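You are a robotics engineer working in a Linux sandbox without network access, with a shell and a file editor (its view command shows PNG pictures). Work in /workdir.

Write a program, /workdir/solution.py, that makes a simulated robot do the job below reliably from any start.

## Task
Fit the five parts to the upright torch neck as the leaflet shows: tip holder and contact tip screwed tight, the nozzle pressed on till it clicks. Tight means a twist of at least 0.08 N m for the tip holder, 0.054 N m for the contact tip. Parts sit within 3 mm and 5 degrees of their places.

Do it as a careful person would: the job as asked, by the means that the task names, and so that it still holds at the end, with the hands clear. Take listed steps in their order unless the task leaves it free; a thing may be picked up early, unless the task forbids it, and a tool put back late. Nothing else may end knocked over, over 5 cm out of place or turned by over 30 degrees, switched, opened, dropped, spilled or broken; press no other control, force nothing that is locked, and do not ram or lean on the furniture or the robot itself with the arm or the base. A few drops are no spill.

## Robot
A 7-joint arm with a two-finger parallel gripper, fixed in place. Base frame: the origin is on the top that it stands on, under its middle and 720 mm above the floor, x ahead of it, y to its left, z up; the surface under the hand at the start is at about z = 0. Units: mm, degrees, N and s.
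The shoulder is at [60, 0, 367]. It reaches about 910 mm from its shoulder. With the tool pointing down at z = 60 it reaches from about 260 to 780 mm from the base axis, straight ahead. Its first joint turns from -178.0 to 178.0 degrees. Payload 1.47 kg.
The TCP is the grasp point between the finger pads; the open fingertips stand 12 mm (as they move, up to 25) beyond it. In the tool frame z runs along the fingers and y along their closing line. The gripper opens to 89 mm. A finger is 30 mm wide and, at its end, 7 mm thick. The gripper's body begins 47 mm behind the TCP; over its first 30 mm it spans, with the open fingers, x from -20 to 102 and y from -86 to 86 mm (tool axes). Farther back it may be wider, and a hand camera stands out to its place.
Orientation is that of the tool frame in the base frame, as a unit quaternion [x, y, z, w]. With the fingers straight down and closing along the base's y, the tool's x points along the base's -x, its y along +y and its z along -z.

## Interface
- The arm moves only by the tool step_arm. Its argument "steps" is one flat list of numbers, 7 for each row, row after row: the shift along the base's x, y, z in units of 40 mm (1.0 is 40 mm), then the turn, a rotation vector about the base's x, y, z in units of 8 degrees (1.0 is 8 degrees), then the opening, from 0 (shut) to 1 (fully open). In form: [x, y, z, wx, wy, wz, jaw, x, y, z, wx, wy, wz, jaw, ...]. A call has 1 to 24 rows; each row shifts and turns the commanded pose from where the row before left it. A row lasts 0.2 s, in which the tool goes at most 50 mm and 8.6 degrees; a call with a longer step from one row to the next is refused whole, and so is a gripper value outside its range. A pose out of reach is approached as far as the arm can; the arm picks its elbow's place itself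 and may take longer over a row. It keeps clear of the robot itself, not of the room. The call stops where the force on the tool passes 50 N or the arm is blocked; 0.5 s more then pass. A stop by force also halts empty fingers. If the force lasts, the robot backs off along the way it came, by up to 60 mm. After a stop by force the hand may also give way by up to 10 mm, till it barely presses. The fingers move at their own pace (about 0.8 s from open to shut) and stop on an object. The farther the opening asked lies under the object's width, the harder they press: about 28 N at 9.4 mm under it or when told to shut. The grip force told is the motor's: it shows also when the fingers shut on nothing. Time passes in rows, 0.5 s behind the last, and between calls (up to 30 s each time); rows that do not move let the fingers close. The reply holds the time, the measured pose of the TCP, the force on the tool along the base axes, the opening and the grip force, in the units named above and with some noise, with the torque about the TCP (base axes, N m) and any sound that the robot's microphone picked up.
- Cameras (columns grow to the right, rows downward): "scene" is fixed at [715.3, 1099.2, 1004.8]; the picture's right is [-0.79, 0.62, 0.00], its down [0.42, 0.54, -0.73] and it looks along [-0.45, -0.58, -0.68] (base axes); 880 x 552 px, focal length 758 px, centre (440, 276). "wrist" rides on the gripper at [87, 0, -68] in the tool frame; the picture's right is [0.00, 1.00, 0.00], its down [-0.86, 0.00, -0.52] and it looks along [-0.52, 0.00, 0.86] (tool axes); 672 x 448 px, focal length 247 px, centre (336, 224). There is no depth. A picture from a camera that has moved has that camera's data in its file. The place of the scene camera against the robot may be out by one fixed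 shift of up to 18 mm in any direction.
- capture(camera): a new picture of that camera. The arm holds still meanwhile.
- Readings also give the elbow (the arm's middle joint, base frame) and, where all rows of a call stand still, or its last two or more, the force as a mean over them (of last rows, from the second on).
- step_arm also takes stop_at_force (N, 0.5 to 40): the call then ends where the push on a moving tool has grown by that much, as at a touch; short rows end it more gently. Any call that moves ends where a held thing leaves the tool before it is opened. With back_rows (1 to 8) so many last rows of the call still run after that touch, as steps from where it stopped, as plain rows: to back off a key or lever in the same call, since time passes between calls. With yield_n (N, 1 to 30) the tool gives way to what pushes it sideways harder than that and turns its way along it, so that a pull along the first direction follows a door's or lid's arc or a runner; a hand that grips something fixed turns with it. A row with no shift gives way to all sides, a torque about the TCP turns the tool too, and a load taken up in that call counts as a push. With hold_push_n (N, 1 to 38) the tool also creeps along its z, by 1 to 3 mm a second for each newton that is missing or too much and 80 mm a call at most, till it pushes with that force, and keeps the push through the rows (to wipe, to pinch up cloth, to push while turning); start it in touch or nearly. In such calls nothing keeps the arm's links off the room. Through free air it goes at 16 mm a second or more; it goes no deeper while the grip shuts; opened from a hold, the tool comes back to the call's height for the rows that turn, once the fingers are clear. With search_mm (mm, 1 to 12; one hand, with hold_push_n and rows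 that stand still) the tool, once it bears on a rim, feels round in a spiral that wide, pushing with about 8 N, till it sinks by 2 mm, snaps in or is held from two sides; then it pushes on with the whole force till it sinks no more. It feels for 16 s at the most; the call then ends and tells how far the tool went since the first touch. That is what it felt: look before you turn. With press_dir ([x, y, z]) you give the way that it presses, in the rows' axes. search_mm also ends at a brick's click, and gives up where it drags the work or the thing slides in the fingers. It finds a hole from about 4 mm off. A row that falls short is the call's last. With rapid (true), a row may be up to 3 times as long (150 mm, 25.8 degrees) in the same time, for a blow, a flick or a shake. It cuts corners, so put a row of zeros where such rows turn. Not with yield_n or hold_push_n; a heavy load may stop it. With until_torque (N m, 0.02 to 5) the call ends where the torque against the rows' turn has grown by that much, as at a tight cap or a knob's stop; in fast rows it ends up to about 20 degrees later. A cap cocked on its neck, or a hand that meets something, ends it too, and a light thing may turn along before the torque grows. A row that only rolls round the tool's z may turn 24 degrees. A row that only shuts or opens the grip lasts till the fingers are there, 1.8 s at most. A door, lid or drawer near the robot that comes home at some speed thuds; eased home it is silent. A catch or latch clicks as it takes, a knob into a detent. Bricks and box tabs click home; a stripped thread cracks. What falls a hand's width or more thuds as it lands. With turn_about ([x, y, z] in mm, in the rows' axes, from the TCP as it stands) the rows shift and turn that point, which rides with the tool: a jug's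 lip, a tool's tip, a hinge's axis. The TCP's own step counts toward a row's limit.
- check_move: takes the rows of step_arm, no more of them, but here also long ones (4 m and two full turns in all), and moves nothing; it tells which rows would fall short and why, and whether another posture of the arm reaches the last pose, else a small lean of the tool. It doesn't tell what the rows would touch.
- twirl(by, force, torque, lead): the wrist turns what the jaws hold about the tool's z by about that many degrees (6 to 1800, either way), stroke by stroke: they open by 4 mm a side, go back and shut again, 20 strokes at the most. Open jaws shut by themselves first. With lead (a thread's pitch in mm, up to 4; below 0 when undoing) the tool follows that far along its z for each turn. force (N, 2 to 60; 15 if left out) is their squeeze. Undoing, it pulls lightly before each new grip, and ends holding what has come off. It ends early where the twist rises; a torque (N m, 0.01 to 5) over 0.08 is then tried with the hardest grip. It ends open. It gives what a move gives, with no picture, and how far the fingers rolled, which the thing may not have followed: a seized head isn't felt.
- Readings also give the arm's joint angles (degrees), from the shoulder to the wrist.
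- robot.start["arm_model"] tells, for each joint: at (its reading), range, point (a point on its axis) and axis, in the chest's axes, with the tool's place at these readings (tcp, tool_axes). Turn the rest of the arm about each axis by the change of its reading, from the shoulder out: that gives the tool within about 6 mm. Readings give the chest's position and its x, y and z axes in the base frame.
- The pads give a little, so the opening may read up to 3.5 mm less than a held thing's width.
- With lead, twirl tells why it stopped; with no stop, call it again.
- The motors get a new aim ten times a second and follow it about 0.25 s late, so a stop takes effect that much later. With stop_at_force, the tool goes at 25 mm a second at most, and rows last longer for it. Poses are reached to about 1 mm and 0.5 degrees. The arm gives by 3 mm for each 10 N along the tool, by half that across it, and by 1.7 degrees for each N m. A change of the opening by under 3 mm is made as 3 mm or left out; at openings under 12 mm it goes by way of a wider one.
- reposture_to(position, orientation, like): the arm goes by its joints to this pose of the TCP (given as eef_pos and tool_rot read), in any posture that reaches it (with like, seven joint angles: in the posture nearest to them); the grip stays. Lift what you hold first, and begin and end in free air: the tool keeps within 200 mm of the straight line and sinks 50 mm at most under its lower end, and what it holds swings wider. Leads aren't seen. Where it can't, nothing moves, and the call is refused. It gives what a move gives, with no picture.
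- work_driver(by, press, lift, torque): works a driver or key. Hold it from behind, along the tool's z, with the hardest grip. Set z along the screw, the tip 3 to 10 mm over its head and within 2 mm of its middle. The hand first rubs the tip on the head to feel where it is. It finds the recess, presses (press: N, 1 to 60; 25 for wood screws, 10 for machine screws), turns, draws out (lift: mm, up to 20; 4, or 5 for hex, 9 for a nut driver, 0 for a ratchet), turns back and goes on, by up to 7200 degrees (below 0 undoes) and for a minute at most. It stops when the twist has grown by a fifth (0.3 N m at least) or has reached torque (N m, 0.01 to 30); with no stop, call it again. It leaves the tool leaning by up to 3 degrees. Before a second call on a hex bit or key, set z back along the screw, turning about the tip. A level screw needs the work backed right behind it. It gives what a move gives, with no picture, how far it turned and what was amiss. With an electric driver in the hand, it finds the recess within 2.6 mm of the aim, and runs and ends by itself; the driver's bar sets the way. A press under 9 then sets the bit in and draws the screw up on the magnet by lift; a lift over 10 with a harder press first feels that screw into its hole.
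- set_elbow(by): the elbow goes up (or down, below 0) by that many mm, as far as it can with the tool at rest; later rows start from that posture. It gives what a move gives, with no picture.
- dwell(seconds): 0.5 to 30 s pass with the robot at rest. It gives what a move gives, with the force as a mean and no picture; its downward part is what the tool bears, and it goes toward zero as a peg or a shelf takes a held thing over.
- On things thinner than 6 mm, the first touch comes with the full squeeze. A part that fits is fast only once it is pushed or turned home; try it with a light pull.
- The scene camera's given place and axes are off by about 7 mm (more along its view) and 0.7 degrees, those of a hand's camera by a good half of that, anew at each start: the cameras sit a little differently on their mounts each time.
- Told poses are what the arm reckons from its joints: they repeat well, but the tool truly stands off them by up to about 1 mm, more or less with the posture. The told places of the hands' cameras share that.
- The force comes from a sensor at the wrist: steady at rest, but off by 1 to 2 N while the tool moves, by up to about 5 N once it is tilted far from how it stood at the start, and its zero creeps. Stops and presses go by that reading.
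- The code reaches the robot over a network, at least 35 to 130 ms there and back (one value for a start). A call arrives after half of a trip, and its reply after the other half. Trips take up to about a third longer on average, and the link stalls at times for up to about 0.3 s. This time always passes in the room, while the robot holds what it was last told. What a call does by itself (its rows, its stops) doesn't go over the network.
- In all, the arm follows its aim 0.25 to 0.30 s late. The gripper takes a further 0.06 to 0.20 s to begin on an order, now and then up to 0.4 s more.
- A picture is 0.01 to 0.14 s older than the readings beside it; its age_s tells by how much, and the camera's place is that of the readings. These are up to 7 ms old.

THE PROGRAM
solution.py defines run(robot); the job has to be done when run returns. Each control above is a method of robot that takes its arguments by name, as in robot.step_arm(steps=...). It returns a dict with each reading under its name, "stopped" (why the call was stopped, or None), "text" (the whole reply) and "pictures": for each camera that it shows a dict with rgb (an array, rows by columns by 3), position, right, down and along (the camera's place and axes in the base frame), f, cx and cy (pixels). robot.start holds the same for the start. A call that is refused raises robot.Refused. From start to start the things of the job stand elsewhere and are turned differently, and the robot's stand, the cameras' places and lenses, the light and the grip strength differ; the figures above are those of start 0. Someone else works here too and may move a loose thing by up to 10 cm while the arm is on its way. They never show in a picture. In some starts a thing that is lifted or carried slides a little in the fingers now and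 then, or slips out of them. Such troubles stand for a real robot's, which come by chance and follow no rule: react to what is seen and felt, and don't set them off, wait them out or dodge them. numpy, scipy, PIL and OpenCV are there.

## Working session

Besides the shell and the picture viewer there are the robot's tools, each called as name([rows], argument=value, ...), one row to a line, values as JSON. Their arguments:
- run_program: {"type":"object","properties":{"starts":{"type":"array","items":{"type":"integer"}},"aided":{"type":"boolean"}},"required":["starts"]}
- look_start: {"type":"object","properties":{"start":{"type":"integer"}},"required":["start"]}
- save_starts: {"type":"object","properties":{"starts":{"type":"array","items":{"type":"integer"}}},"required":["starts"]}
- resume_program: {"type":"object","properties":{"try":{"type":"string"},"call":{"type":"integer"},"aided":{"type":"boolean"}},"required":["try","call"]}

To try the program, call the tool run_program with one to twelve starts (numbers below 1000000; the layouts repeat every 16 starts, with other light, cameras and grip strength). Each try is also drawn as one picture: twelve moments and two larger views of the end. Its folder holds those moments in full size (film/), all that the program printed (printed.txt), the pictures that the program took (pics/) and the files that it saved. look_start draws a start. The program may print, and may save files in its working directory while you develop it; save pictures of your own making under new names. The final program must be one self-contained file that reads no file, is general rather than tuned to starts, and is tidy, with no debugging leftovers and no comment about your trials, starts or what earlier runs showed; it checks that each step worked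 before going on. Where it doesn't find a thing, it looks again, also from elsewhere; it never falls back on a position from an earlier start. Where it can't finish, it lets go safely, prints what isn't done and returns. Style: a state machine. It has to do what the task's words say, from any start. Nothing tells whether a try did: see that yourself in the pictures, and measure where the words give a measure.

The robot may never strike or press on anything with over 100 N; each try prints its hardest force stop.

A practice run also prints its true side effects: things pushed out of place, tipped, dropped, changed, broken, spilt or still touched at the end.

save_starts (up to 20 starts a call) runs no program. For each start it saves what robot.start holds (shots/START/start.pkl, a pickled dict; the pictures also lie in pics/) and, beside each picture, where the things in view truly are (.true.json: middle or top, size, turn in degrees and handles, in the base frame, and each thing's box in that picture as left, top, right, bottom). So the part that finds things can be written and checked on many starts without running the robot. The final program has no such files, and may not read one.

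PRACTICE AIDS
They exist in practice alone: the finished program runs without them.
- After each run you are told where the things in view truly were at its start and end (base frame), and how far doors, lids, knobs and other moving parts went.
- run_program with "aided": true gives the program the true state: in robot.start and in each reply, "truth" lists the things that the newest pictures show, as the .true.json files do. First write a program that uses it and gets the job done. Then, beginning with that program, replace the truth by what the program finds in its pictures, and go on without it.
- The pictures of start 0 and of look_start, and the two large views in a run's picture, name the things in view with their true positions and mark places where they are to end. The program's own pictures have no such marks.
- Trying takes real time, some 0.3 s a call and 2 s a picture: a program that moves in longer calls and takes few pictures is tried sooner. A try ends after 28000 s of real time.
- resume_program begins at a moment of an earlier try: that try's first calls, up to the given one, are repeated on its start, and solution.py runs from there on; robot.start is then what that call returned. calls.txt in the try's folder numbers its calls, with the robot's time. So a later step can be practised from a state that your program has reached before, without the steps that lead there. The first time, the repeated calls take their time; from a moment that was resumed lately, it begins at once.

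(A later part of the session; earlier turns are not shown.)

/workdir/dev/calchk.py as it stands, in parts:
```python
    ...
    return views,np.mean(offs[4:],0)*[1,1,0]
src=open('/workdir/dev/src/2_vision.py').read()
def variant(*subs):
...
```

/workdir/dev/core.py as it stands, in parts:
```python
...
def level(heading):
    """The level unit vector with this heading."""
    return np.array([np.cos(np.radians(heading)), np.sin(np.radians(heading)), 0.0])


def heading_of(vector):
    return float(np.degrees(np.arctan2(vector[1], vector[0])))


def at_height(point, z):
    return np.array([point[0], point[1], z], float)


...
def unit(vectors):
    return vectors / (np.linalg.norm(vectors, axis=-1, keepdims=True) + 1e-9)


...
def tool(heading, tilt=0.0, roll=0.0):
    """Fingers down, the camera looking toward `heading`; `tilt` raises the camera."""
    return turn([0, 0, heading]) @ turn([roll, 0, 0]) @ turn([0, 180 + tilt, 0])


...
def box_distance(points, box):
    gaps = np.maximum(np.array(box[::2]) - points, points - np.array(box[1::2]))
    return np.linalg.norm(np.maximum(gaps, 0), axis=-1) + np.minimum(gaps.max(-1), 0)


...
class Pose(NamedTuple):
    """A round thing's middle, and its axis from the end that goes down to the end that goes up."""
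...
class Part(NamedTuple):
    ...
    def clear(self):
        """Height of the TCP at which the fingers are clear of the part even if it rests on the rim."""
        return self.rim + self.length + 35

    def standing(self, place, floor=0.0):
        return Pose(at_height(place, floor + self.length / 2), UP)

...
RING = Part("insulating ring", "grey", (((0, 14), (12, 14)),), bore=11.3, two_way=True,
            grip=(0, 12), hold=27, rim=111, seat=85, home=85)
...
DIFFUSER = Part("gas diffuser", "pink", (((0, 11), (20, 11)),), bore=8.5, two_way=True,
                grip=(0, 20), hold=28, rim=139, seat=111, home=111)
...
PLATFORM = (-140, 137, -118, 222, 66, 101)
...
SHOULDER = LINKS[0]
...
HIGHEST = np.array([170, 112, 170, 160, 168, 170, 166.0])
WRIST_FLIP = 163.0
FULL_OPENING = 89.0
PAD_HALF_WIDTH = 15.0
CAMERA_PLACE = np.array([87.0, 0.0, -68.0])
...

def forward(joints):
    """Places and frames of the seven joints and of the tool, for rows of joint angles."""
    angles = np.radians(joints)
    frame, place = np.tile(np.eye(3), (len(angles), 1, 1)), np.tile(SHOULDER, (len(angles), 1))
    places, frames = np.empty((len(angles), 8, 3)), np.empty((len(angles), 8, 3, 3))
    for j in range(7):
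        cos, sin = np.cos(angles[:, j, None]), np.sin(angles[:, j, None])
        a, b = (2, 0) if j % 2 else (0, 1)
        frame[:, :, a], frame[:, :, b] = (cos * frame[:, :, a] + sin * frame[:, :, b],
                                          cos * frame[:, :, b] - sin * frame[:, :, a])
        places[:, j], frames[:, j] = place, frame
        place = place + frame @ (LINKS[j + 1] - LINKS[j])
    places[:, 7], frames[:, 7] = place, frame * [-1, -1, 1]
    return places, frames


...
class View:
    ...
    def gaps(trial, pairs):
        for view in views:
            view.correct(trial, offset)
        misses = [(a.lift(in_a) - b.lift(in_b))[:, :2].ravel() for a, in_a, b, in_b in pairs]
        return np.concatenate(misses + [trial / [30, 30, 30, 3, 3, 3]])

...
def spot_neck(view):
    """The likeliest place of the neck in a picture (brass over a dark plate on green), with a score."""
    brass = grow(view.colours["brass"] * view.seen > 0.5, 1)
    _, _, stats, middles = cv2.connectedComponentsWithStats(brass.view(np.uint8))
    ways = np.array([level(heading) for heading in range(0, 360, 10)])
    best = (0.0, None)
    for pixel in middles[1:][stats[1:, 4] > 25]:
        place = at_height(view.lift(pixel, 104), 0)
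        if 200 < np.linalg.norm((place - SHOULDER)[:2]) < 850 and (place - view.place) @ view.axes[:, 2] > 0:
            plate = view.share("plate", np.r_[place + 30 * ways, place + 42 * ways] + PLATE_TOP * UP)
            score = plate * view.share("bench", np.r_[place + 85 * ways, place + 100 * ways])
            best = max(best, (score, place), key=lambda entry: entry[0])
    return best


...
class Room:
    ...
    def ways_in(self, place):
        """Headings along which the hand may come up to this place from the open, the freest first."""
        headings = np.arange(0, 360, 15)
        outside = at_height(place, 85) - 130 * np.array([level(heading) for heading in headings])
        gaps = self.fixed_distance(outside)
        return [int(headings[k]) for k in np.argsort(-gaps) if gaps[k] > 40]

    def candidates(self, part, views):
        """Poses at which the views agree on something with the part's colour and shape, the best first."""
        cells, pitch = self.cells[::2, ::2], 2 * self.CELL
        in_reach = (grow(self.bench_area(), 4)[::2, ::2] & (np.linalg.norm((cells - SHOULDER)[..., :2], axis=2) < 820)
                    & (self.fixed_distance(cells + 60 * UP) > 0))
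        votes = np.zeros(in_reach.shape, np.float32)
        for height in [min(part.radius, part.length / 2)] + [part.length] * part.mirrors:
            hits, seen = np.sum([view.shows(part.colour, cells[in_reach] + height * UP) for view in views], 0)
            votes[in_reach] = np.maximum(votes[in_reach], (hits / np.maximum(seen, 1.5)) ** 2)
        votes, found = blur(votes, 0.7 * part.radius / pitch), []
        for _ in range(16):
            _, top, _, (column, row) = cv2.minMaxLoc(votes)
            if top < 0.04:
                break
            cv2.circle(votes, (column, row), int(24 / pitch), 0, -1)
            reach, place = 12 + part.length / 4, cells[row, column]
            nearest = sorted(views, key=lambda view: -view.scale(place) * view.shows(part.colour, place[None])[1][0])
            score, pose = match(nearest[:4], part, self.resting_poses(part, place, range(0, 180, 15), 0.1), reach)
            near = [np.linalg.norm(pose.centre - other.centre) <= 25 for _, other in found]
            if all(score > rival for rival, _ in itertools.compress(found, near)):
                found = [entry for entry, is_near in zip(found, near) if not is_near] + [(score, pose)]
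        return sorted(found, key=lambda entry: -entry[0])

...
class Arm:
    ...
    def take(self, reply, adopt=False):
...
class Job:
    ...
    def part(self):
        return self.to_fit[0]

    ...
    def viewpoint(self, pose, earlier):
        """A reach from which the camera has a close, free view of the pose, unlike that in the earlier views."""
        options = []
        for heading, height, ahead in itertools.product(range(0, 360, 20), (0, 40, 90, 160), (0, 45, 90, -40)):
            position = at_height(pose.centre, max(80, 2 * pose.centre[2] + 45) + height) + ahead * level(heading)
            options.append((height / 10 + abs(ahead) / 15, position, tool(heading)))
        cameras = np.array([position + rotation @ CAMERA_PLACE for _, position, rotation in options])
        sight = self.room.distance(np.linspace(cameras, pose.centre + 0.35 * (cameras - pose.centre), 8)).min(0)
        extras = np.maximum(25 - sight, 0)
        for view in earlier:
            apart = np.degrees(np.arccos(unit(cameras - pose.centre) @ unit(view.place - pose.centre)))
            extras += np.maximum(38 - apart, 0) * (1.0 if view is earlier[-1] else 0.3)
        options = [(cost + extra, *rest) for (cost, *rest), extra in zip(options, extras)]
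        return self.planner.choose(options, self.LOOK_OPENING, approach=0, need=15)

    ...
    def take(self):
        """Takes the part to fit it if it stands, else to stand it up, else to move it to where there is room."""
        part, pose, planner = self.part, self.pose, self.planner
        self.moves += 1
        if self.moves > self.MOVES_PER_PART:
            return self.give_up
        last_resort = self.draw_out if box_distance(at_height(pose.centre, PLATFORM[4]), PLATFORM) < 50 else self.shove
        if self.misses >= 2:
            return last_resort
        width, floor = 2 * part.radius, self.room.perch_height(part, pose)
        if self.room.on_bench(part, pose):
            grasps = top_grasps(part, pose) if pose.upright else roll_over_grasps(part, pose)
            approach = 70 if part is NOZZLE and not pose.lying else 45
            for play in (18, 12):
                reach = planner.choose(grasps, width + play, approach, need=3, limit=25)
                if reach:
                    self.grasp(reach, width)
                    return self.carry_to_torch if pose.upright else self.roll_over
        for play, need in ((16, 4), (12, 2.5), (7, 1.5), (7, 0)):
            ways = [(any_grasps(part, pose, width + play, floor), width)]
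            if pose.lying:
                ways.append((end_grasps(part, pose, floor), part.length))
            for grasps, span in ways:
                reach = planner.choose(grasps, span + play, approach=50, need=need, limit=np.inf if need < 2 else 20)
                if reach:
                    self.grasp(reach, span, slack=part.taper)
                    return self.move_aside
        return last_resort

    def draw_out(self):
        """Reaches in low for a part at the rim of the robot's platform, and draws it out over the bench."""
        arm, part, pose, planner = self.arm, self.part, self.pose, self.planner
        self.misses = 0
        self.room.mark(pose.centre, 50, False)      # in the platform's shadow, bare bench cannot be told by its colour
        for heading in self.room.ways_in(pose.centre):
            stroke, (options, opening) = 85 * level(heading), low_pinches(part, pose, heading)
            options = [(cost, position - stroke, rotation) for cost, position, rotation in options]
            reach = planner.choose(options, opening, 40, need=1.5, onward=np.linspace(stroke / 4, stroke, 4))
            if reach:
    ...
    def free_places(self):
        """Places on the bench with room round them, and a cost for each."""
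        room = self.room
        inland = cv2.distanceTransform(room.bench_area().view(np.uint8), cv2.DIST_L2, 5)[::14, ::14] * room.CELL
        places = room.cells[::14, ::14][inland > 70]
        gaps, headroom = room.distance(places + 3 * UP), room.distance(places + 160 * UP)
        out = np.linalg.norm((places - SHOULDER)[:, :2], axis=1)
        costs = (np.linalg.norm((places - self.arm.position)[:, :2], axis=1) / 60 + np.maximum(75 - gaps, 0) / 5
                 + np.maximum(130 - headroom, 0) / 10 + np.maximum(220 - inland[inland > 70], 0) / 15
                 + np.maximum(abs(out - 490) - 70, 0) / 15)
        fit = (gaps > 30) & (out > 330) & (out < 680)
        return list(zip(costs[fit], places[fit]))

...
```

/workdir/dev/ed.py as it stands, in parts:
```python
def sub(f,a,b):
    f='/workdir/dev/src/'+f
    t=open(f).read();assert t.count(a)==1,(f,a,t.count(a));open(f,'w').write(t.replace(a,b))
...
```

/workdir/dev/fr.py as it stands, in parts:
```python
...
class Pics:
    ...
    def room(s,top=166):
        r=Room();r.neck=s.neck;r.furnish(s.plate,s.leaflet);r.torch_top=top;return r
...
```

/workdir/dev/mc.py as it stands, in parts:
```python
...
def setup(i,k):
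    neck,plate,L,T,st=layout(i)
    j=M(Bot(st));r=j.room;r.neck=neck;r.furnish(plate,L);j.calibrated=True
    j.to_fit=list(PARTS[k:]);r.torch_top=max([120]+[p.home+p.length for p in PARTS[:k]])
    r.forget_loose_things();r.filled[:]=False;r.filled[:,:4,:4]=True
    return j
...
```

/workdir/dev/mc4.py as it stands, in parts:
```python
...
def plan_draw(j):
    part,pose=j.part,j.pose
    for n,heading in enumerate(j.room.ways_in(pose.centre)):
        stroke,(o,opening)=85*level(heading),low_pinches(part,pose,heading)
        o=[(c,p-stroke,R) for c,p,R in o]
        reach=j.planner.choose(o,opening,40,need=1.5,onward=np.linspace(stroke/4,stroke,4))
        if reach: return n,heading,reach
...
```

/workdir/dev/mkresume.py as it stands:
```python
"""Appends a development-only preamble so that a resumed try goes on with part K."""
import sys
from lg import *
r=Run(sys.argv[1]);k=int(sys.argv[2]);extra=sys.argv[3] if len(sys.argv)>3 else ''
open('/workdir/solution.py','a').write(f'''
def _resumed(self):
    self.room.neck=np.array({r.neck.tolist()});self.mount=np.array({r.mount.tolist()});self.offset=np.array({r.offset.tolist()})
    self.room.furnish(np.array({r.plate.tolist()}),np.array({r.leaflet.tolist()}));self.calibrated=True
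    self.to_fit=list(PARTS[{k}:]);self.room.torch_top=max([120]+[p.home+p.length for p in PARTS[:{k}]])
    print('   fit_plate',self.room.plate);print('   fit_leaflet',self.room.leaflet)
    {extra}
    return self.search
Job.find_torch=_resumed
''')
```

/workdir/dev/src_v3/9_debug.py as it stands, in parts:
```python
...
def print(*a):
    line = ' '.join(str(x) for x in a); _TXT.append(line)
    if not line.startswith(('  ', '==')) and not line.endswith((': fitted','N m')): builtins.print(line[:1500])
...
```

View /workdir/runs/058_start8/film.png

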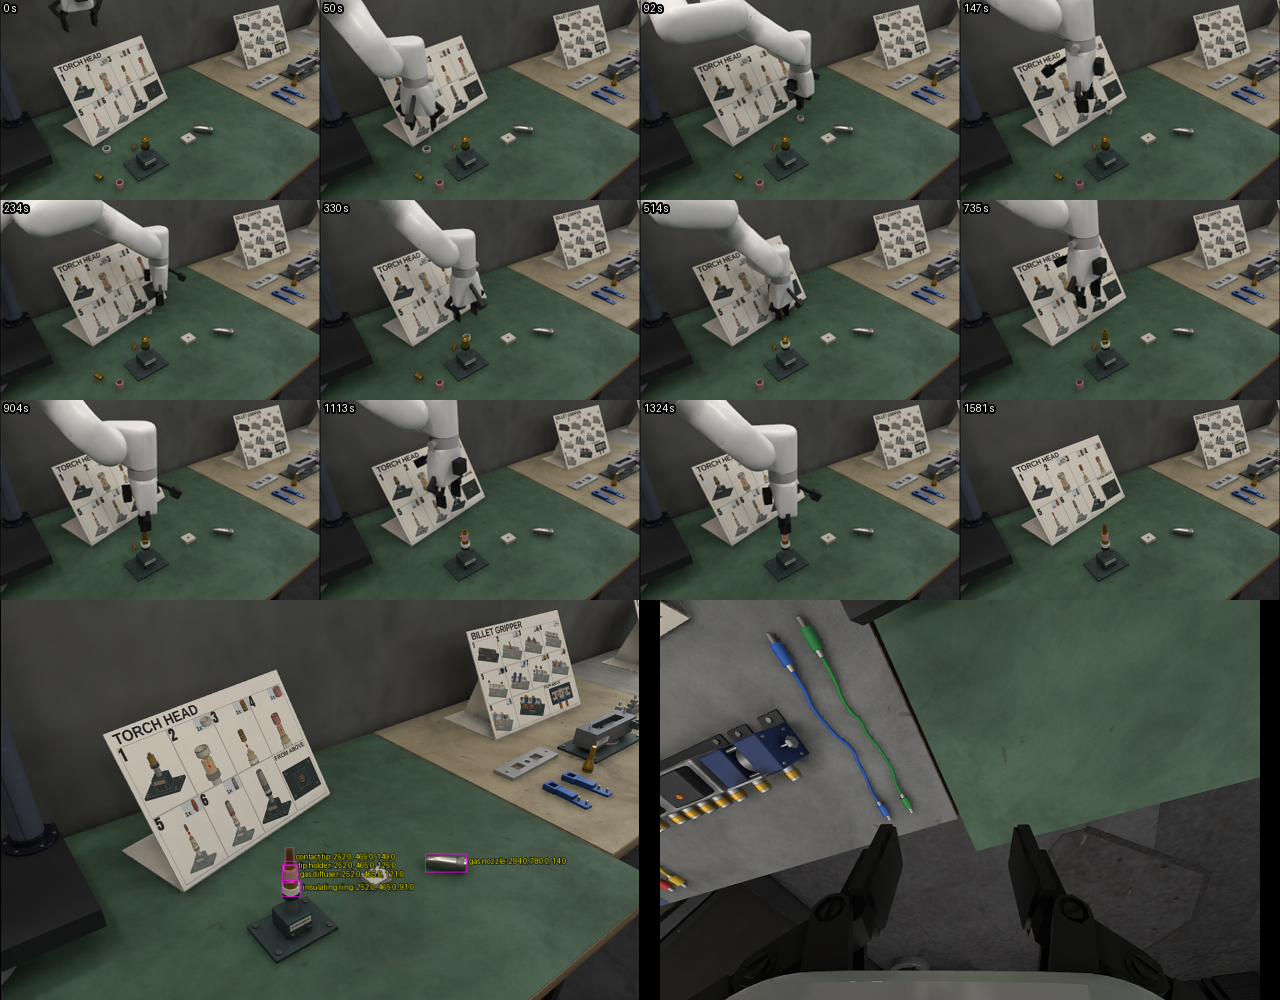

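```bash
cd /workdir/dev; cat > e_tmp.py <<'EOF'
from ed import *
sub('1_base.py','''def forward(joints):''','''def reach_of(places):
    """How far out from the shoulder these places are, seen from above."""
    return np.linalg.norm((places - SHOULDER)[..., :2], axis=-1)


def forward(joints):''')
sub('1_base.py','WRIST_FLIP = 163.0\n','WRIST_FLIP = 163.0\nUPRIGHT_REACH, FULL_REACH = 720.0, 880.0        # on the bench, with the fingers straight down and laid low\n')
sub('2_vision.py',"if 200 < np.linalg.norm((place - SHOULDER)[:2]) < 850 and","if 200 < reach_of(place) < FULL_REACH and")
sub('3_room.py',"""(np.linalg.norm((cells - SHOULDER)[..., :2], axis=2) < 820)
""","""(reach_of(cells) < FULL_REACH)
""")
sub('3_room.py','''may come up to this place from the open, the freest first."""''','''may come up to this place from the open, the best first."""''')
sub('3_room.py',"""        return [int(headings[k]) for k in np.argsort(-gaps) if gaps[k] > 40]
""","""        merit = np.minimum(gaps, 130) - 2 * np.maximum(reach_of(outside) - 550, 0)
        return [int(headings[k]) for k in np.argsort(-merit) if gaps[k] > 40]
""")
sub('5_job.py',"""        out = np.linalg.norm((places - SHOULDER)[:, :2], axis=1)
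""","""        out = reach_of(places)
""")
sub('5_job.py',"""        cameras = np.array([position + rotation @ CAMERA_PLACE""","""        if reach_of(pose.centre) > UPRIGHT_REACH:
            for skew, tilt, back in itertools.product(range(-60, 61, 15), (25, 40, 55), (80, 120, 170)):
                rotation = tool(round(heading_of(SHOULDER - pose.centre)) + skew, tilt)
                options.append((tilt / 8 + back / 10 - 4, pose.centre - back * rotation[:, 2], rotation))
        cameras = np.array([position + rotation @ CAMERA_PLACE""")
sub('5_job.py',"""        last_resort = self.draw_out if box_distance(at_height(pose.centre, PLATFORM[4]), PLATFORM) < 50 else self.shove
""","""        covered = box_distance(at_height(pose.centre, PLATFORM[4]), PLATFORM) < 50
        last_resort = self.draw_out if covered or reach_of(pose.centre) > UPRIGHT_REACH else self.shove
""")
sub('5_job.py','''"""Reaches in low for a part at the rim of the robot's platform, and draws it out over the bench."""''','''"""Reaches low for a part that is far out or at the rim of the robot's platform, and draws it into the open."""''')
EOF
python e_tmp.py; sh build.sh; awk 'length>120' src/[1-5]*.py; python - <<'EOF'
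from core import *
print(tool(0,0)@CAMERA_PLACE, tool(0,40)@CAMERA_PLACE, tool(0,40)[:,2])
EOF
cat > mc6.py <<'EOF'
"""Planning for parts far out."""
from mc import *
from mc4 import plan_draw
class V:
    def __init__(s,p):s.place=p
def one(seed):
    rng=np.random.default_rng(seed);k=seed%5;i=[8,3,7,10,2][seed//5%5]
    j=setup(i,k);part=j.part
    stand=part in (RING,DIFFUSER) and rng.random()<.8
    while True:
        r=rng.uniform(720,870);h=heading_of(j.room.neck-SHOULDER)+rng.uniform(-20,20);c=at_height(SHOULDER+r*level(h),0);a=rng.uniform(0,180)
        pose=part.standing(c) if stand else Pose(at_height(c,part.radius),level(h+a))
        if clear(j,pose)>100:break
    j.pose=pose;t=time.process_time();j.got=(None,0);vs=[];d=''
    for _ in range(2):
        re=j.viewpoint(pose,vs)
        if re is None: d+='NOVIEW ';break
        vs.append(V(re.position+re.rotation@CAMERA_PLACE));d+=f'v{np.degrees(np.arccos(min(1,-re.rotation[2,2]))):.0f}/{np.linalg.norm(vs[-1].place-pose.centre):.0f} '
    if len(vs)==2: d+=f'ap{np.degrees(np.arccos(unit(vs[0].place-pose.centre)@unit(vs[1].place-pose.centre))):.0f} '
    nxt=j.take().__name__;reach,span=j.got
    if nxt=='draw_out':
        x=plan_draw(j);d+='draw '+('NONE' if not x else f'h{(x[1]-h+180)%360-180:.0f} tilt{np.degrees(np.arccos(-x[2].rotation[2,2])):.0f} q4={x[2].joints[3]:.0f}')
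    else: d+=nxt+('' if reach is None else f" {'end' if span!=2*part.radius else 'side'} tilt{np.degrees(np.arccos(min(1,-reach.rotation[2,2]))):.0f} q4={reach.joints[3]:.0f}")
    return r,f'{r:.0f} {part.name[-6:]} {"stand" if stand else f"a{a:.0f}"} {d} {time.process_time()-t:.0f}s'
if __name__=='__main__':
    with Pool(os.cpu_count()) as p: R=p.map(one,range(int(sys.argv[1])),chunksize=1)
    for r,l in sorted(R): print(l)
EOF
python mc6.py 40
```

```text
1984 solution.py
[-87.   0.  68.] [-22.93630909   0.         108.01354417] [-0.64278761  0.         -0.76604444]
720 g ring stand v0/167 v0/167 ap39 move_aside side tilt0 q4=41 1s
721 nozzle a44 v0/160 v0/160 ap41 move_aside side tilt0 q4=46 1s
728 nozzle a93 v0/185 v0/140 ap43 move_aside side tilt12 q4=67 2s
733 ct tip a144 v0/191 v0/148 ap42 roll_over side tilt18 q4=68 0s
735 g ring stand v0/191 v0/148 ap42 move_aside side tilt15 q4=64 1s
739 holder a108 v0/189 v0/146 ap42 move_aside side tilt30 q4=41 1s
744 ffuser a66 v0/187 v0/143 ap43 roll_over side tilt18 q4=41 0s
747 holder a161 v0/189 v0/146 ap42 roll_over side tilt18 q4=68 0s
750 ffuser stand v0/188 v0/144 ap48 move_aside side tilt15 q4=56 1s
751 g ring a27 v0/140 v0/185 ap61 roll_over side tilt18 q4=67 0s
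760 g ring stand v0/148 v0/222 ap45 move_aside side tilt15 q4=48 1s
765 ffuser stand v0/144 v55/172 ap39 move_aside side tilt15 q4=45 1s
767 ffuser stand v0/144 v55/172 ap40 move_aside side tilt15 q4=42 1s
769 ct tip a57 v0/142 v55/207 ap31 move_aside end tilt15 q4=40 4s
770 nozzle a103 v0/134 v55/207 ap31 move_aside side tilt12 q4=39 2s
776 holder a114 v0/140 v55/207 ap31 move_aside end tilt15 q4=39 5s
780 ct tip a51 v0/142 v55/207 ap31 move_aside end tilt30 q4=53 3s
783 nozzle a49 v0/134 v55/207 ap30 move_aside side tilt30 q4=46 2s
787 ct tip a163 v0/142 v55/207 ap29 roll_over side tilt18 q4=42 1s
789 g ring stand v0/142 v55/207 ap30 move_aside side tilt30 q4=62 2s
791 holder a7 v0/140 v55/207 ap30 move_aside side tilt30 q4=61 1s
793 ct tip a130 v0/142 v55/207 ap29 move_aside end tilt30 q4=43 3s
794 holder a12 v0/140 v55/207 ap30 move_aside side tilt30 q4=59 2s
795 nozzle a24 v0/134 v55/207 ap29 move_aside side tilt15 q4=44 2s
797 holder a26 v0/140 v55/207 ap29 move_aside side tilt30 q4=51 2s
805 holder a17 v0/140 v55/207 ap30 move_aside side tilt30 q4=50 2s
819 ffuser stand v25/172 v55/207 ap36 move_aside side tilt30 q4=47 3s
823 ffuser stand v25/172 v55/207 ap36 move_aside side tilt30 q4=45 3s
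824 ct tip a23 v25/172 v55/207 ap34 draw h3 tilt45 q4=71 13s
837 holder a128 v25/172 v55/207 ap34 draw h4 tilt45 q4=87 19s
837 g ring stand v25/172 v55/207 ap36 move_aside side tilt45 q4=53 4s
841 g ring a51 v25/172 v55/207 ap34 draw h4 tilt45 q4=70 38s
842 g ring stand v25/172 v55/207 ap35 move_aside side tilt45 q4=50 2s
845 nozzle a126 v25/172 v55/207 ap34 draw h-4 tilt45 q4=70 35s
848 ct tip a138 v25/172 v55/207 ap36 draw h-5 tilt45 q4=86 13s
850 ct tip a146 v40/172 v55/207 ap24 draw NONE 15s
851 nozzle a109 v40/172 v55/207 ap21 draw NONE 35s
855 ffuser stand v40/172 v55/207 ap24 move_aside side tilt60 q4=49 11s
861 nozzle a176 v40/172 v55/207 ap27 draw NONE 38s
862 ffuser stand v40/172 v55/207 ap24 draw NONE 16s
```

```bash
cd /workdir/dev; grep -B3 -m1 "== search gas nozzle" ../runs/058_start8/debug.txt | cut -c1-150; python mkresume.py 058_start8 4; tail -8 ../solution.py | cut -c1-160
```

```text
   [734] step t1347.1 [252.3,465.9,205.3] F[0.0,-0.2,0.3] M0.0 w0.0 q[44,18,24,118,-10,48,21]    
== next_part contact tip held None truth ([252.0, 465.0, 149.0], 0)
contact tip: fitted
== search gas nozzle held None truth ([294.0, 780.0, 14.0], 90)
def _resumed(self):
    self.room.neck=np.array([252.2, 465.53, 0.0]);self.mount=np.array([2.82, 3.45, 0.43, -0.14, -0.15, -0.26]);self.offset=np.array([1.78, -0.81, -0.0])
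    self.room.furnish(np.array([252.45, 465.78, 90.0]),np.array([-80.29, 536.91, 374.75]));self.calibrated=True
    self.to_fit=list(PARTS[4:]);self.room.torch_top=max([120]+[p.home+p.length for p in PARTS[:4]])
    print('   fit_plate',self.room.plate);print('   fit_leaflet',self.room.leaflet)
    
    return self.search
Job.find_torch=_resumed
```

resume_program(try="058_start8", call=734, aided=true)

```text
start 8: the program ran to its end; ended at 1755 s after 232 calls; force stops 0; side effects: none; picture: runs/059_start8/film.png
truly, at the start (base frame, mm): insulating ring middle [115.0, 392.0, 6.0], turned 114.0 degrees; gas diffuser middle [278.0, 354.0, 10.0], turned -128.0 degrees; tip holder middle [211.0, 317.0, 8.0], turned -161.0 degrees; contact tip middle [162.0, 475.0, 6.0], turned 140.0 degrees; gas nozzle middle [239.0, 730.0, 14.0], turned -139.0 degrees; leaflet middle [-70.0, 542.0, 133.0], turned 103.0 degrees
truly, at the end (base frame, mm): insulating ring middle [252.0, 465.0, 91.0], turned 173.0 degrees; contact tip middle [252.0, 465.0, 149.0], turned 117.0 degrees; gas nozzle middle [252.0, 465.0, 133.0], turned -30.0 degrees; leaflet middle [-81.0, 538.0, 133.0], turned 105.0 degrees
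gas nozzle: it slipped out of the fingers
gas nozzle: it slipped out of the fingers
gas nozzle: it has shifted in the fingers
gas nozzle: pressed on, and it has clicked
All five parts are fitted.
```

```bash
cd /workdir; d=$(ls -d runs/059_*); awk '/== inspect gas nozzle/{p=1} p' $d/debug.txt | grep -v "refine\|choose None" | head -50 | cut -c1-200
```

```text
== inspect gas nozzle held None truth ([294.0, 780.0, 14.0], 90)
   choose Reach([288.32 755.2   86.5 ] z[ 0.12  0.4  -0.91] o60 q[73. 70. -0. 56. -0. 29.  0.]) 0.6s
   [14] repo t1371.8 [287.9,754.9,86.5] F[0.4,-0.2,0.7] M0.04 w60.1 q[74,70,-1,56,0,29,0] like[73,70,0,56,0,29,0]   
   [15] step t1372.9 [287.9,754.9,86.4] F[0.4,0.0,0.7] M0.03 w60.1 q[74,70,-1,56,0,29,0]    
   [16] picture 5
   identify (0.93 P([293.62 781.46  14.  ] az-139.8 el0.0) 1.83) 0.2s
   choose Reach([206.82 735.31  82.83] z[ 0.72  0.38 -0.57] o60 q[ 89.  67.  -1.  67. -78.  46. 119.]) 0.3s
   [17] repo t1376.6 [206.9,735.1,122.7] F[1.4,-0.6,1.4] M0.14 w60.1 q[89,61,-1,70,-76,46,117] like[89,61,-1,70,-77,46,117]   
   [18] repo t1377.7 [206.5,735.1,82.5] F[1.3,-0.6,1.4] M0.15 w60.1 q[90,67,-2,67,-77,45,119] like[89,67,-1,67,-78,46,119]   
   [19] step t1378.7 [206.5,735.2,83.0] F[1.4,-0.5,1.4] M0.13 w60.1 q[90,67,-2,67,-77,45,119]    
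   [20] picture 6
   identify (0.92 P([293.78 781.48  14.  ] az-139.7 el0.0) 2.66) 0.5s
== take gas nozzle held None truth ([294.0, 780.0, 14.0], 90)
   choose Reach([290.73 778.89  29.35] z[ 0.54  0.46 -0.71] o44 q[ 77.  77.  -0.  49. -60.  29.  84.]) 0.6s
   [21] repo t1381.9 [290.1,778.7,79.5] F[1.1,-0.4,1.1] M0.12 w60.1 q[77,76,0,49,-59,29,84] like[77,77,0,49,-60,29,84]   
   [22] step t1383.0 [290.3,778.7,79.3] F[1.1,-0.2,1.2] M0.09 w60.1 q[77,77,0,49,-59,29,84]    
   [23] step t1384.6 [290.3,778.7,79.3] F[1.0,-0.2,1.3] M0.1 w43.9 q[77,77,0,49,-59,29,84]    
   [24] picture 7
   [25] step t1385.8 [290.1,778.8,79.2] F[1.0,-0.3,1.2] M0.1 w43.9 q[77,77,-1,49,-59,29,84]    
   [26] stepG t1390.1 [290.0,779.3,36.0] F[1.1,0.0,1.5] M0.09 w43.9 q[77,86,-1,39,-58,30,83]    
   [27] stepG t1393.1 [290.1,779.2,27.4] F[1.1,-0.8,3.2] M0.1 w43.9 q[77,88,-1,37,-57,30,82]    
   [28] step t1394.9 [290.1,779.9,28.5] F[0.9,-0.7,4.4] M0.07 w27.7 q[77,88,-1,36,-57,30,82]    
   [29] step t1396.7 [290.4,778.6,76.1] F[1.2,-0.4,0.2] M0.12 w27.7 q[78,77,-1,48,-58,29,84]    
== move_aside gas nozzle held P([-7.61  0.   12.9 ] az180.0 el-45.1) truth ([293.0, 780.0, 61.0], 90)
   choose Reach([121.79 536.41  28.5 ] z[ 0.45 -0.54 -0.71] o44 q[ 96.  67.  -3.  59. -22.  92. 151.]) 0.3s
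   [30] step t1400.3 [235.4,698.9,118.9] F[0.9,-0.6,0.3] M0.07 w27.7 q[85,59,-2,68,-48,50,109]    
   [31] step t1402.9 [173.5,611.5,118.2] F[0.5,-0.9,0.1] M0.06 w27.4 q[92,57,-2,68,-34,74,131]    
   [32] step t1405.5 [121.6,535.8,72.2] F[0.4,-1.4,-0.1] M0.07 w27.4 q[96,67,-3,60,-22,92,151]    
   [33] step t1406.5 [121.7,535.9,72.4] F[0.3,-1.5,-0.2] M0.09 w27.4 q[96,67,-2,60,-22,92,151]    
   [34] stepG t1410.1 [121.5,535.9,34.4] F[0.4,-1.6,-0.1] M0.09 w27.4 q[96,72,-3,56,-22,90,152]    
   [35] stepG t1413.5 [121.7,535.8,28.7] F[0.4,-1.9,1.3] M0.08 w27.4 q[96,73,-3,56,-22,90,152]   TOUCH 
   [36] stepG t1414.7 [121.7,535.8,28.7] F[0.6,-1.8,1.4] M0.08 w27.4 q[96,73,-3,56,-22,90,152]   TOUCH 
   [37] step t1416.3 [121.7,535.8,28.7] F[0.5,-1.4,0.9] M0.06 w43.6 q[96,73,-3,56,-22,90,152]    
   [38] step t1417.8 [121.3,535.9,110.0] F[0.3,-1.7,0.8] M0.09 w43.6 q[96,62,-3,62,-22,94,150]    
== inspect gas nozzle held None truth ([125.0, 535.0, 14.0], 90)
   [39] step t1419.4 [121.3,535.8,109.7] F[0.4,-1.7,1.0] M0.09 w59.8 q[96,62,-3,62,-22,94,150]    
   choose Reach([124.19 533.53  80.  ] z[-0.  0. -1.] o60 q[ 83.  36.  -0. 112.   0.  32.  83.]) 0.2s
   [40] repo t1421.7 [123.5,533.6,80.2] F[-0.3,-0.3,0.4] M0.01 w59.8 q[83,35,0,112,0,32,84] like[83,36,0,112,0,32,83]   
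   [41] step t1422.7 [123.4,533.6,79.9] F[-0.1,-0.2,0.6] M0.01 w59.8 q[83,36,0,112,-1,32,84]    
   [42] picture 8
   identify (0.98 P([125.59 535.16  14.  ] az130.3 el0.0) 8.26) 0.3s
   choose Reach([125.59 535.16  80.  ] z[-0. -0. -1.] o60 q[ 83.  36.  -0. 112.   0.  32.   3.]) 0.2s
   [43] repo t1425.7 [125.3,535.4,80.0] F[0.1,-0.3,0.5] M0.01 w59.8 q[84,36,-1,112,1,32,2] like[83,36,0,112,0,32,3]   
   [44] step t1426.7 [125.5,535.2,79.9] F[0.0,-0.3,0.4] M0.01 w59.8 q[84,36,-1,112,1,32,2]    
   [45] picture 9
   identify (0.96 P([125.72 534.76  14.  ] az130.7 el0.0) 5.90) 0.5s
== take gas nozzle held None truth ([125.0, 535.0, 14.0], 90)
   choose Reach([126.28 534.11  29.29] z[ 0.2  -0.23 -0.95] o46 q[ 89.  44.  -1.  96. -14.  54. -34.]) 0.0s
   [46] repo t1429.0 [125.8,534.2,74.3] F[-0.1,-0.8,0.7] M0.03 w59.8 q[87,44,1,96,-16,54,-33] like[89,44,-1,96,-14,54,-34]   
   [47] step t1430.0 [126.0,534.1,74.2] F[0.1,-0.7,0.9] M0.03 w59.8 q[87,44,1,96,-16,54,-32]    
```

```bash
cd /workdir; awk '/^STAGED insul/{p=1} p; /^insulating ring: fitted/{exit}' runs/058_start8/debug.txt | grep -v "^   \[\|fit_leaflet" | cut -c1-210 | grep -v "choose Reach(\[.* 250\. " | awk '/choose None/{n++; next} {if(n)print "   (None x" n ")"; n=0; print}' | head -64
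```

```text
STAGED insulating ring skew 0 [ 9.94 72.77  6.  ] 164.64999999999998
== search insulating ring held None truth ([16.0, 636.0, 6.0], 0)
   candidates ((0.54 P([222.2  716.78  14.  ] az135.0 el0.0)) (0.54 P([259.7  752.03  14.  ] az45.0 el0.0)) (0.54 P([ 19.7  638.03   6.  ] az0.0 el90.0)) (0.29 P([254.45 663.53  14.  ] az0.0 el0.0)) (0.29 P([23
== inspect insulating ring held None truth ([16.0, 636.0, 6.0], 0)
   choose Reach([242.2  682.14  80.  ] z[-0.  0. -1.] o60 q[ 75.  69.  -0.  50.   0.  61. 135.]) 0.1s
   refine (P([227.53 691.62   6.  ] az0.0 el90.0) 0.98) 0.0s
   refine (P([227.53 691.62   6.  ] az0.0 el-90.0) 0.98) 0.0s
   identify (0.07 P([227.53 691.62   6.  ] az0.0 el90.0) 1.00) 0.1s
== inspect insulating ring held None truth ([16.0, 636.0, 6.0], 0)
insulating ring: not found
== search insulating ring held None truth ([16.0, 636.0, 6.0], 0)
   candidates ((0.90 P([ 19.45 636.78   6.  ] az0.0 el90.0)) (0.38 P([228.2  663.53  14.  ] az0.0 el0.0)) (0.32 P([221.7  422.03  22.  ] az135.0 el0.0)) (0.28 P([249.95 638.53  14.  ] az105.0 el0.0)) (0.28 P([2
== inspect insulating ring held None truth ([16.0, 636.0, 6.0], 0)
   choose Reach([ 39.45 671.42  80.  ] z[-0. -0. -1.] o60 q[92. 59.  0. 69. -0. 52. 32.]) 0.1s
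   refine (P([ 22.94 643.85  14.  ] az14.6 el0.0) 0.63) 0.0s
   refine (P([ 22.94 643.85  14.  ] az-165.4 el0.0) 0.63) 0.0s
   identify (0.80 P([ 22.94 643.85  14.  ] az14.6 el0.0) 1.00) 0.1s
   choose Reach([ 62.94 643.85  80.  ] z[-0.  0. -1.] o60 q[90. 53. -0. 80.  0. 47. 90.]) 0.1s
   match_raised (0.45 P([ 32.79 641.77  20.  ] az53.8 el-14.7)) 0.1s
   refine (P([ 26.57 638.97  14.  ] az154.6 el0.0) 0.78) 0.0s
   refine (P([ 26.57 638.97  14.  ] az-25.4 el0.0) 0.78) 0.0s
   identify (0.60 P([ 26.57 638.97  14.  ] az154.6 el0.0) 1.00) 0.2s
== take insulating ring held None truth ([16.0, 636.0, 6.0], 0)
   (None x7)
   choose Reach([ 31.84 650.05  36.26] z[-0.05 -0.11 -0.99] o19 q[91. 59.  0. 67.  3. 61. 25.]) 0.8s
   refine (P([ 24.98 640.24  14.  ] az162.6 el0.0) 0.73) 0.0s
insulating ring: it has shifted toward something else
== recover insulating ring held None truth ([16.0, 636.0, 6.0], 0)
== search insulating ring held None truth ([16.0, 636.0, 6.0], 0)
   candidates ((0.56 P([ 19.45 637.53   6.  ] az0.0 el90.0)) (0.52 P([276.45 768.53  14.  ] az120.0 el0.0)) (0.43 P([310.95 796.53  14.  ] az60.0 el0.0)) (0.31 P([217.7  422.78  22.  ] az0.0 el0.0)) (0.28 P([25
== inspect insulating ring held None truth ([16.0, 636.0, 6.0], 0)
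   choose Reach([ 39.45 672.17  80.  ] z[-0. -0. -1.] o60 q[92. 59. -0. 69.  0. 52. 32.]) 0.1s
   refine (P([ 23.   643.76  14.  ] az15.8 el0.0) 0.59) 0.0s
   refine (P([ 23.   643.76  14.  ] az-164.2 el0.0) 0.59) 0.0s
   identify (0.83 P([ 23.   643.76  14.  ] az15.8 el0.0) 1.00) 0.1s
   choose Reach([ 63.   643.76  80.  ] z[-0.  0. -1.] o60 q[90. 53. -0. 80.  0. 47. 90.]) 0.1s
   match_raised (0.45 P([ 32.84 641.    20.  ] az53.8 el-14.8)) 0.2s
   refine (P([ 27.71 638.27  14.  ] az151.4 el0.0) 0.85) 0.0s
   refine (P([ 27.71 638.27  14.  ] az-28.6 el0.0) 0.85) 0.0s
   identify (0.62 P([ 27.71 638.27  14.  ] az151.4 el0.0) 1.00) 0.5s
== take insulating ring held None truth ([16.0, 636.0, 6.0], 0)
   (None x7)
   choose Reach([ 32.87 647.72  36.26] z[-0.06 -0.11 -0.99] o19 q[91. 58.  0. 68.  4. 60. 28.]) 1.4s
   refine (P([ 25.27 639.54  14.  ] az159.1 el0.0) 0.73) 0.0s
insulating ring: it has shifted toward something else
== recover insulating ring held None truth ([16.0, 636.0, 6.0], 0)
== search insulating ring held None truth ([16.0, 636.0, 6.0], 0)
   candidates ((0.53 P([ 19.7  637.53   6.  ] az0.0 el90.0)) (0.52 P([276.45 767.78  14.  ] az120.0 el0.0)) (0.43 P([310.95 796.53  14.  ] az60.0 el0.0)) (0.32 P([217.7  423.53  22.  ] az0.0 el0.0)) (0.29 P([25
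== inspect insulating ring held None truth ([16.0, 636.0, 6.0], 0)
   choose Reach([ 39.7  672.17  80.  ] z[-0. -0. -1.] o60 q[92. 59.  0. 69.  0. 52. 32.]) 0.1s
   refine (P([ 23.05 643.58  14.  ] az9.8 el0.0) 0.64) 0.0s
   refine (P([ 23.05 643.58  14.  ] az-170.2 el0.0) 0.64) 0.0s
   identify (0.81 P([ 23.05 643.58  14.  ] az9.8 el0.0) 1.00) 0.1s
   choose Reach([ 63.05 643.58  80.  ] z[-0.  0. -1.] o60 q[90. 52.  0. 81.  0. 47. 90.]) 0.1s
   match_raised (0.45 P([ 32.9  640.83  20.  ] az53.8 el-14.7)) 0.2s
   refine (P([ 26.34 639.18  14.  ] az154.6 el0.0) 0.81) 0.0s
   refine (P([ 26.34 639.18  14.  ] az-25.4 el0.0) 0.81) 0.0s
   identify (0.59 P([ 26.34 639.18  14.  ] az154.6 el0.0) 1.00) 0.4s
   choose Reach([ 60.81 610.25  80.  ] z[ 0. -0. -1.] o60 q[ 90.  46.  -0.  92.  -0.  42. -50.]) 0.1s
   refine (P([ 16.   636.66   6.  ] az0.0 el90.0) 0.15) 0.0s
   refine (P([ 16.   636.66   6.  ] az0.0 el-90.0) 0.15) 0.0s
   identify (0.96 P([ 16.   636.66   6.  ] az0.0 el90.0) 1.00) 0.3s
== take insulating ring held None truth ([16.0, 636.0, 6.0], 0)
   (None x2)
```

```bash
cd /workdir; ls; ls dev; wc -l dev/src/*.py; cat dev/build.sh
```

```text
__pycache__
dev
pics
runs
shots
solution.py
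start0
build.sh
c0.py
calchk.py
calchk2.py
calchk3.py
core.py
do1.py
do2.py
drops.py
e8.py
e9.py
e_tmp.py
ed.py
ev1.py
ev2.py
ev3.py
ev4.py
ev5.py
exp_common.py
expbase.py
expn.py
f1.py
f2.py
f3.py
f4.py
f5.py
f6.py
faults.py
final_v1.py
final_v2.py
fr.py
fs.py
g1.py
g2.py
g3.py
g4.py
g5.py
geo.py
hb.py
hb2.py
held.py
hi.py
idchk.py
k0.py
k1.py
lay0.pkl
lay1.pkl
lay10.pkl
lay11.pkl
lay12.pkl
lay13.pkl
lay14.pkl
lay15.pkl
lay2.pkl
lay3.pkl
lay4.pkl
lay5.pkl
lay6.pkl
lay7.pkl
lay8.pkl
lay9.pkl
lf.py
lf2.py
lf3.py
lg.py
lib0.py
lib1.py
losses.py
lr.py
m1.py
m16.py
m2.py
mc.py
mc2.py
mc3.py
mc4.py
mc5.py
mc6.py
miss.py
mkresume.py
mock.py
mont.py
moved.py
nz.py
ortho.py
p1.py
p2.py
seenchk.py
show.sh
slidechk.py
slides.py
slides2.py
src
src_ctx6
src_v1
src_v2
src_v3
stage.py
summ.py
t.py
t1.py
t2.py
t3.py
t4.py
t5.py
t6.py
tt.py
u1.py
u2.py
u3.py
u4.py
u5.py
v.png
v1.py
v2.py
vis1.py
   287 dev/src/1_base.py
   414 dev/src/2_vision.py
   203 dev/src/3_room.py
   416 dev/src/4_arm.py
   595 dev/src/5_job.py
    69 dev/src/9_debug.py
  1984 total
cd /workdir; cat dev/src/[1-5]_*.py > dev/core.py
if [ "$1" = final ]; then cp dev/core.py solution.py; else cat dev/core.py dev/src/9_debug.py > solution.py; fi
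python -m py_compile solution.py && wc -l solution.py
```

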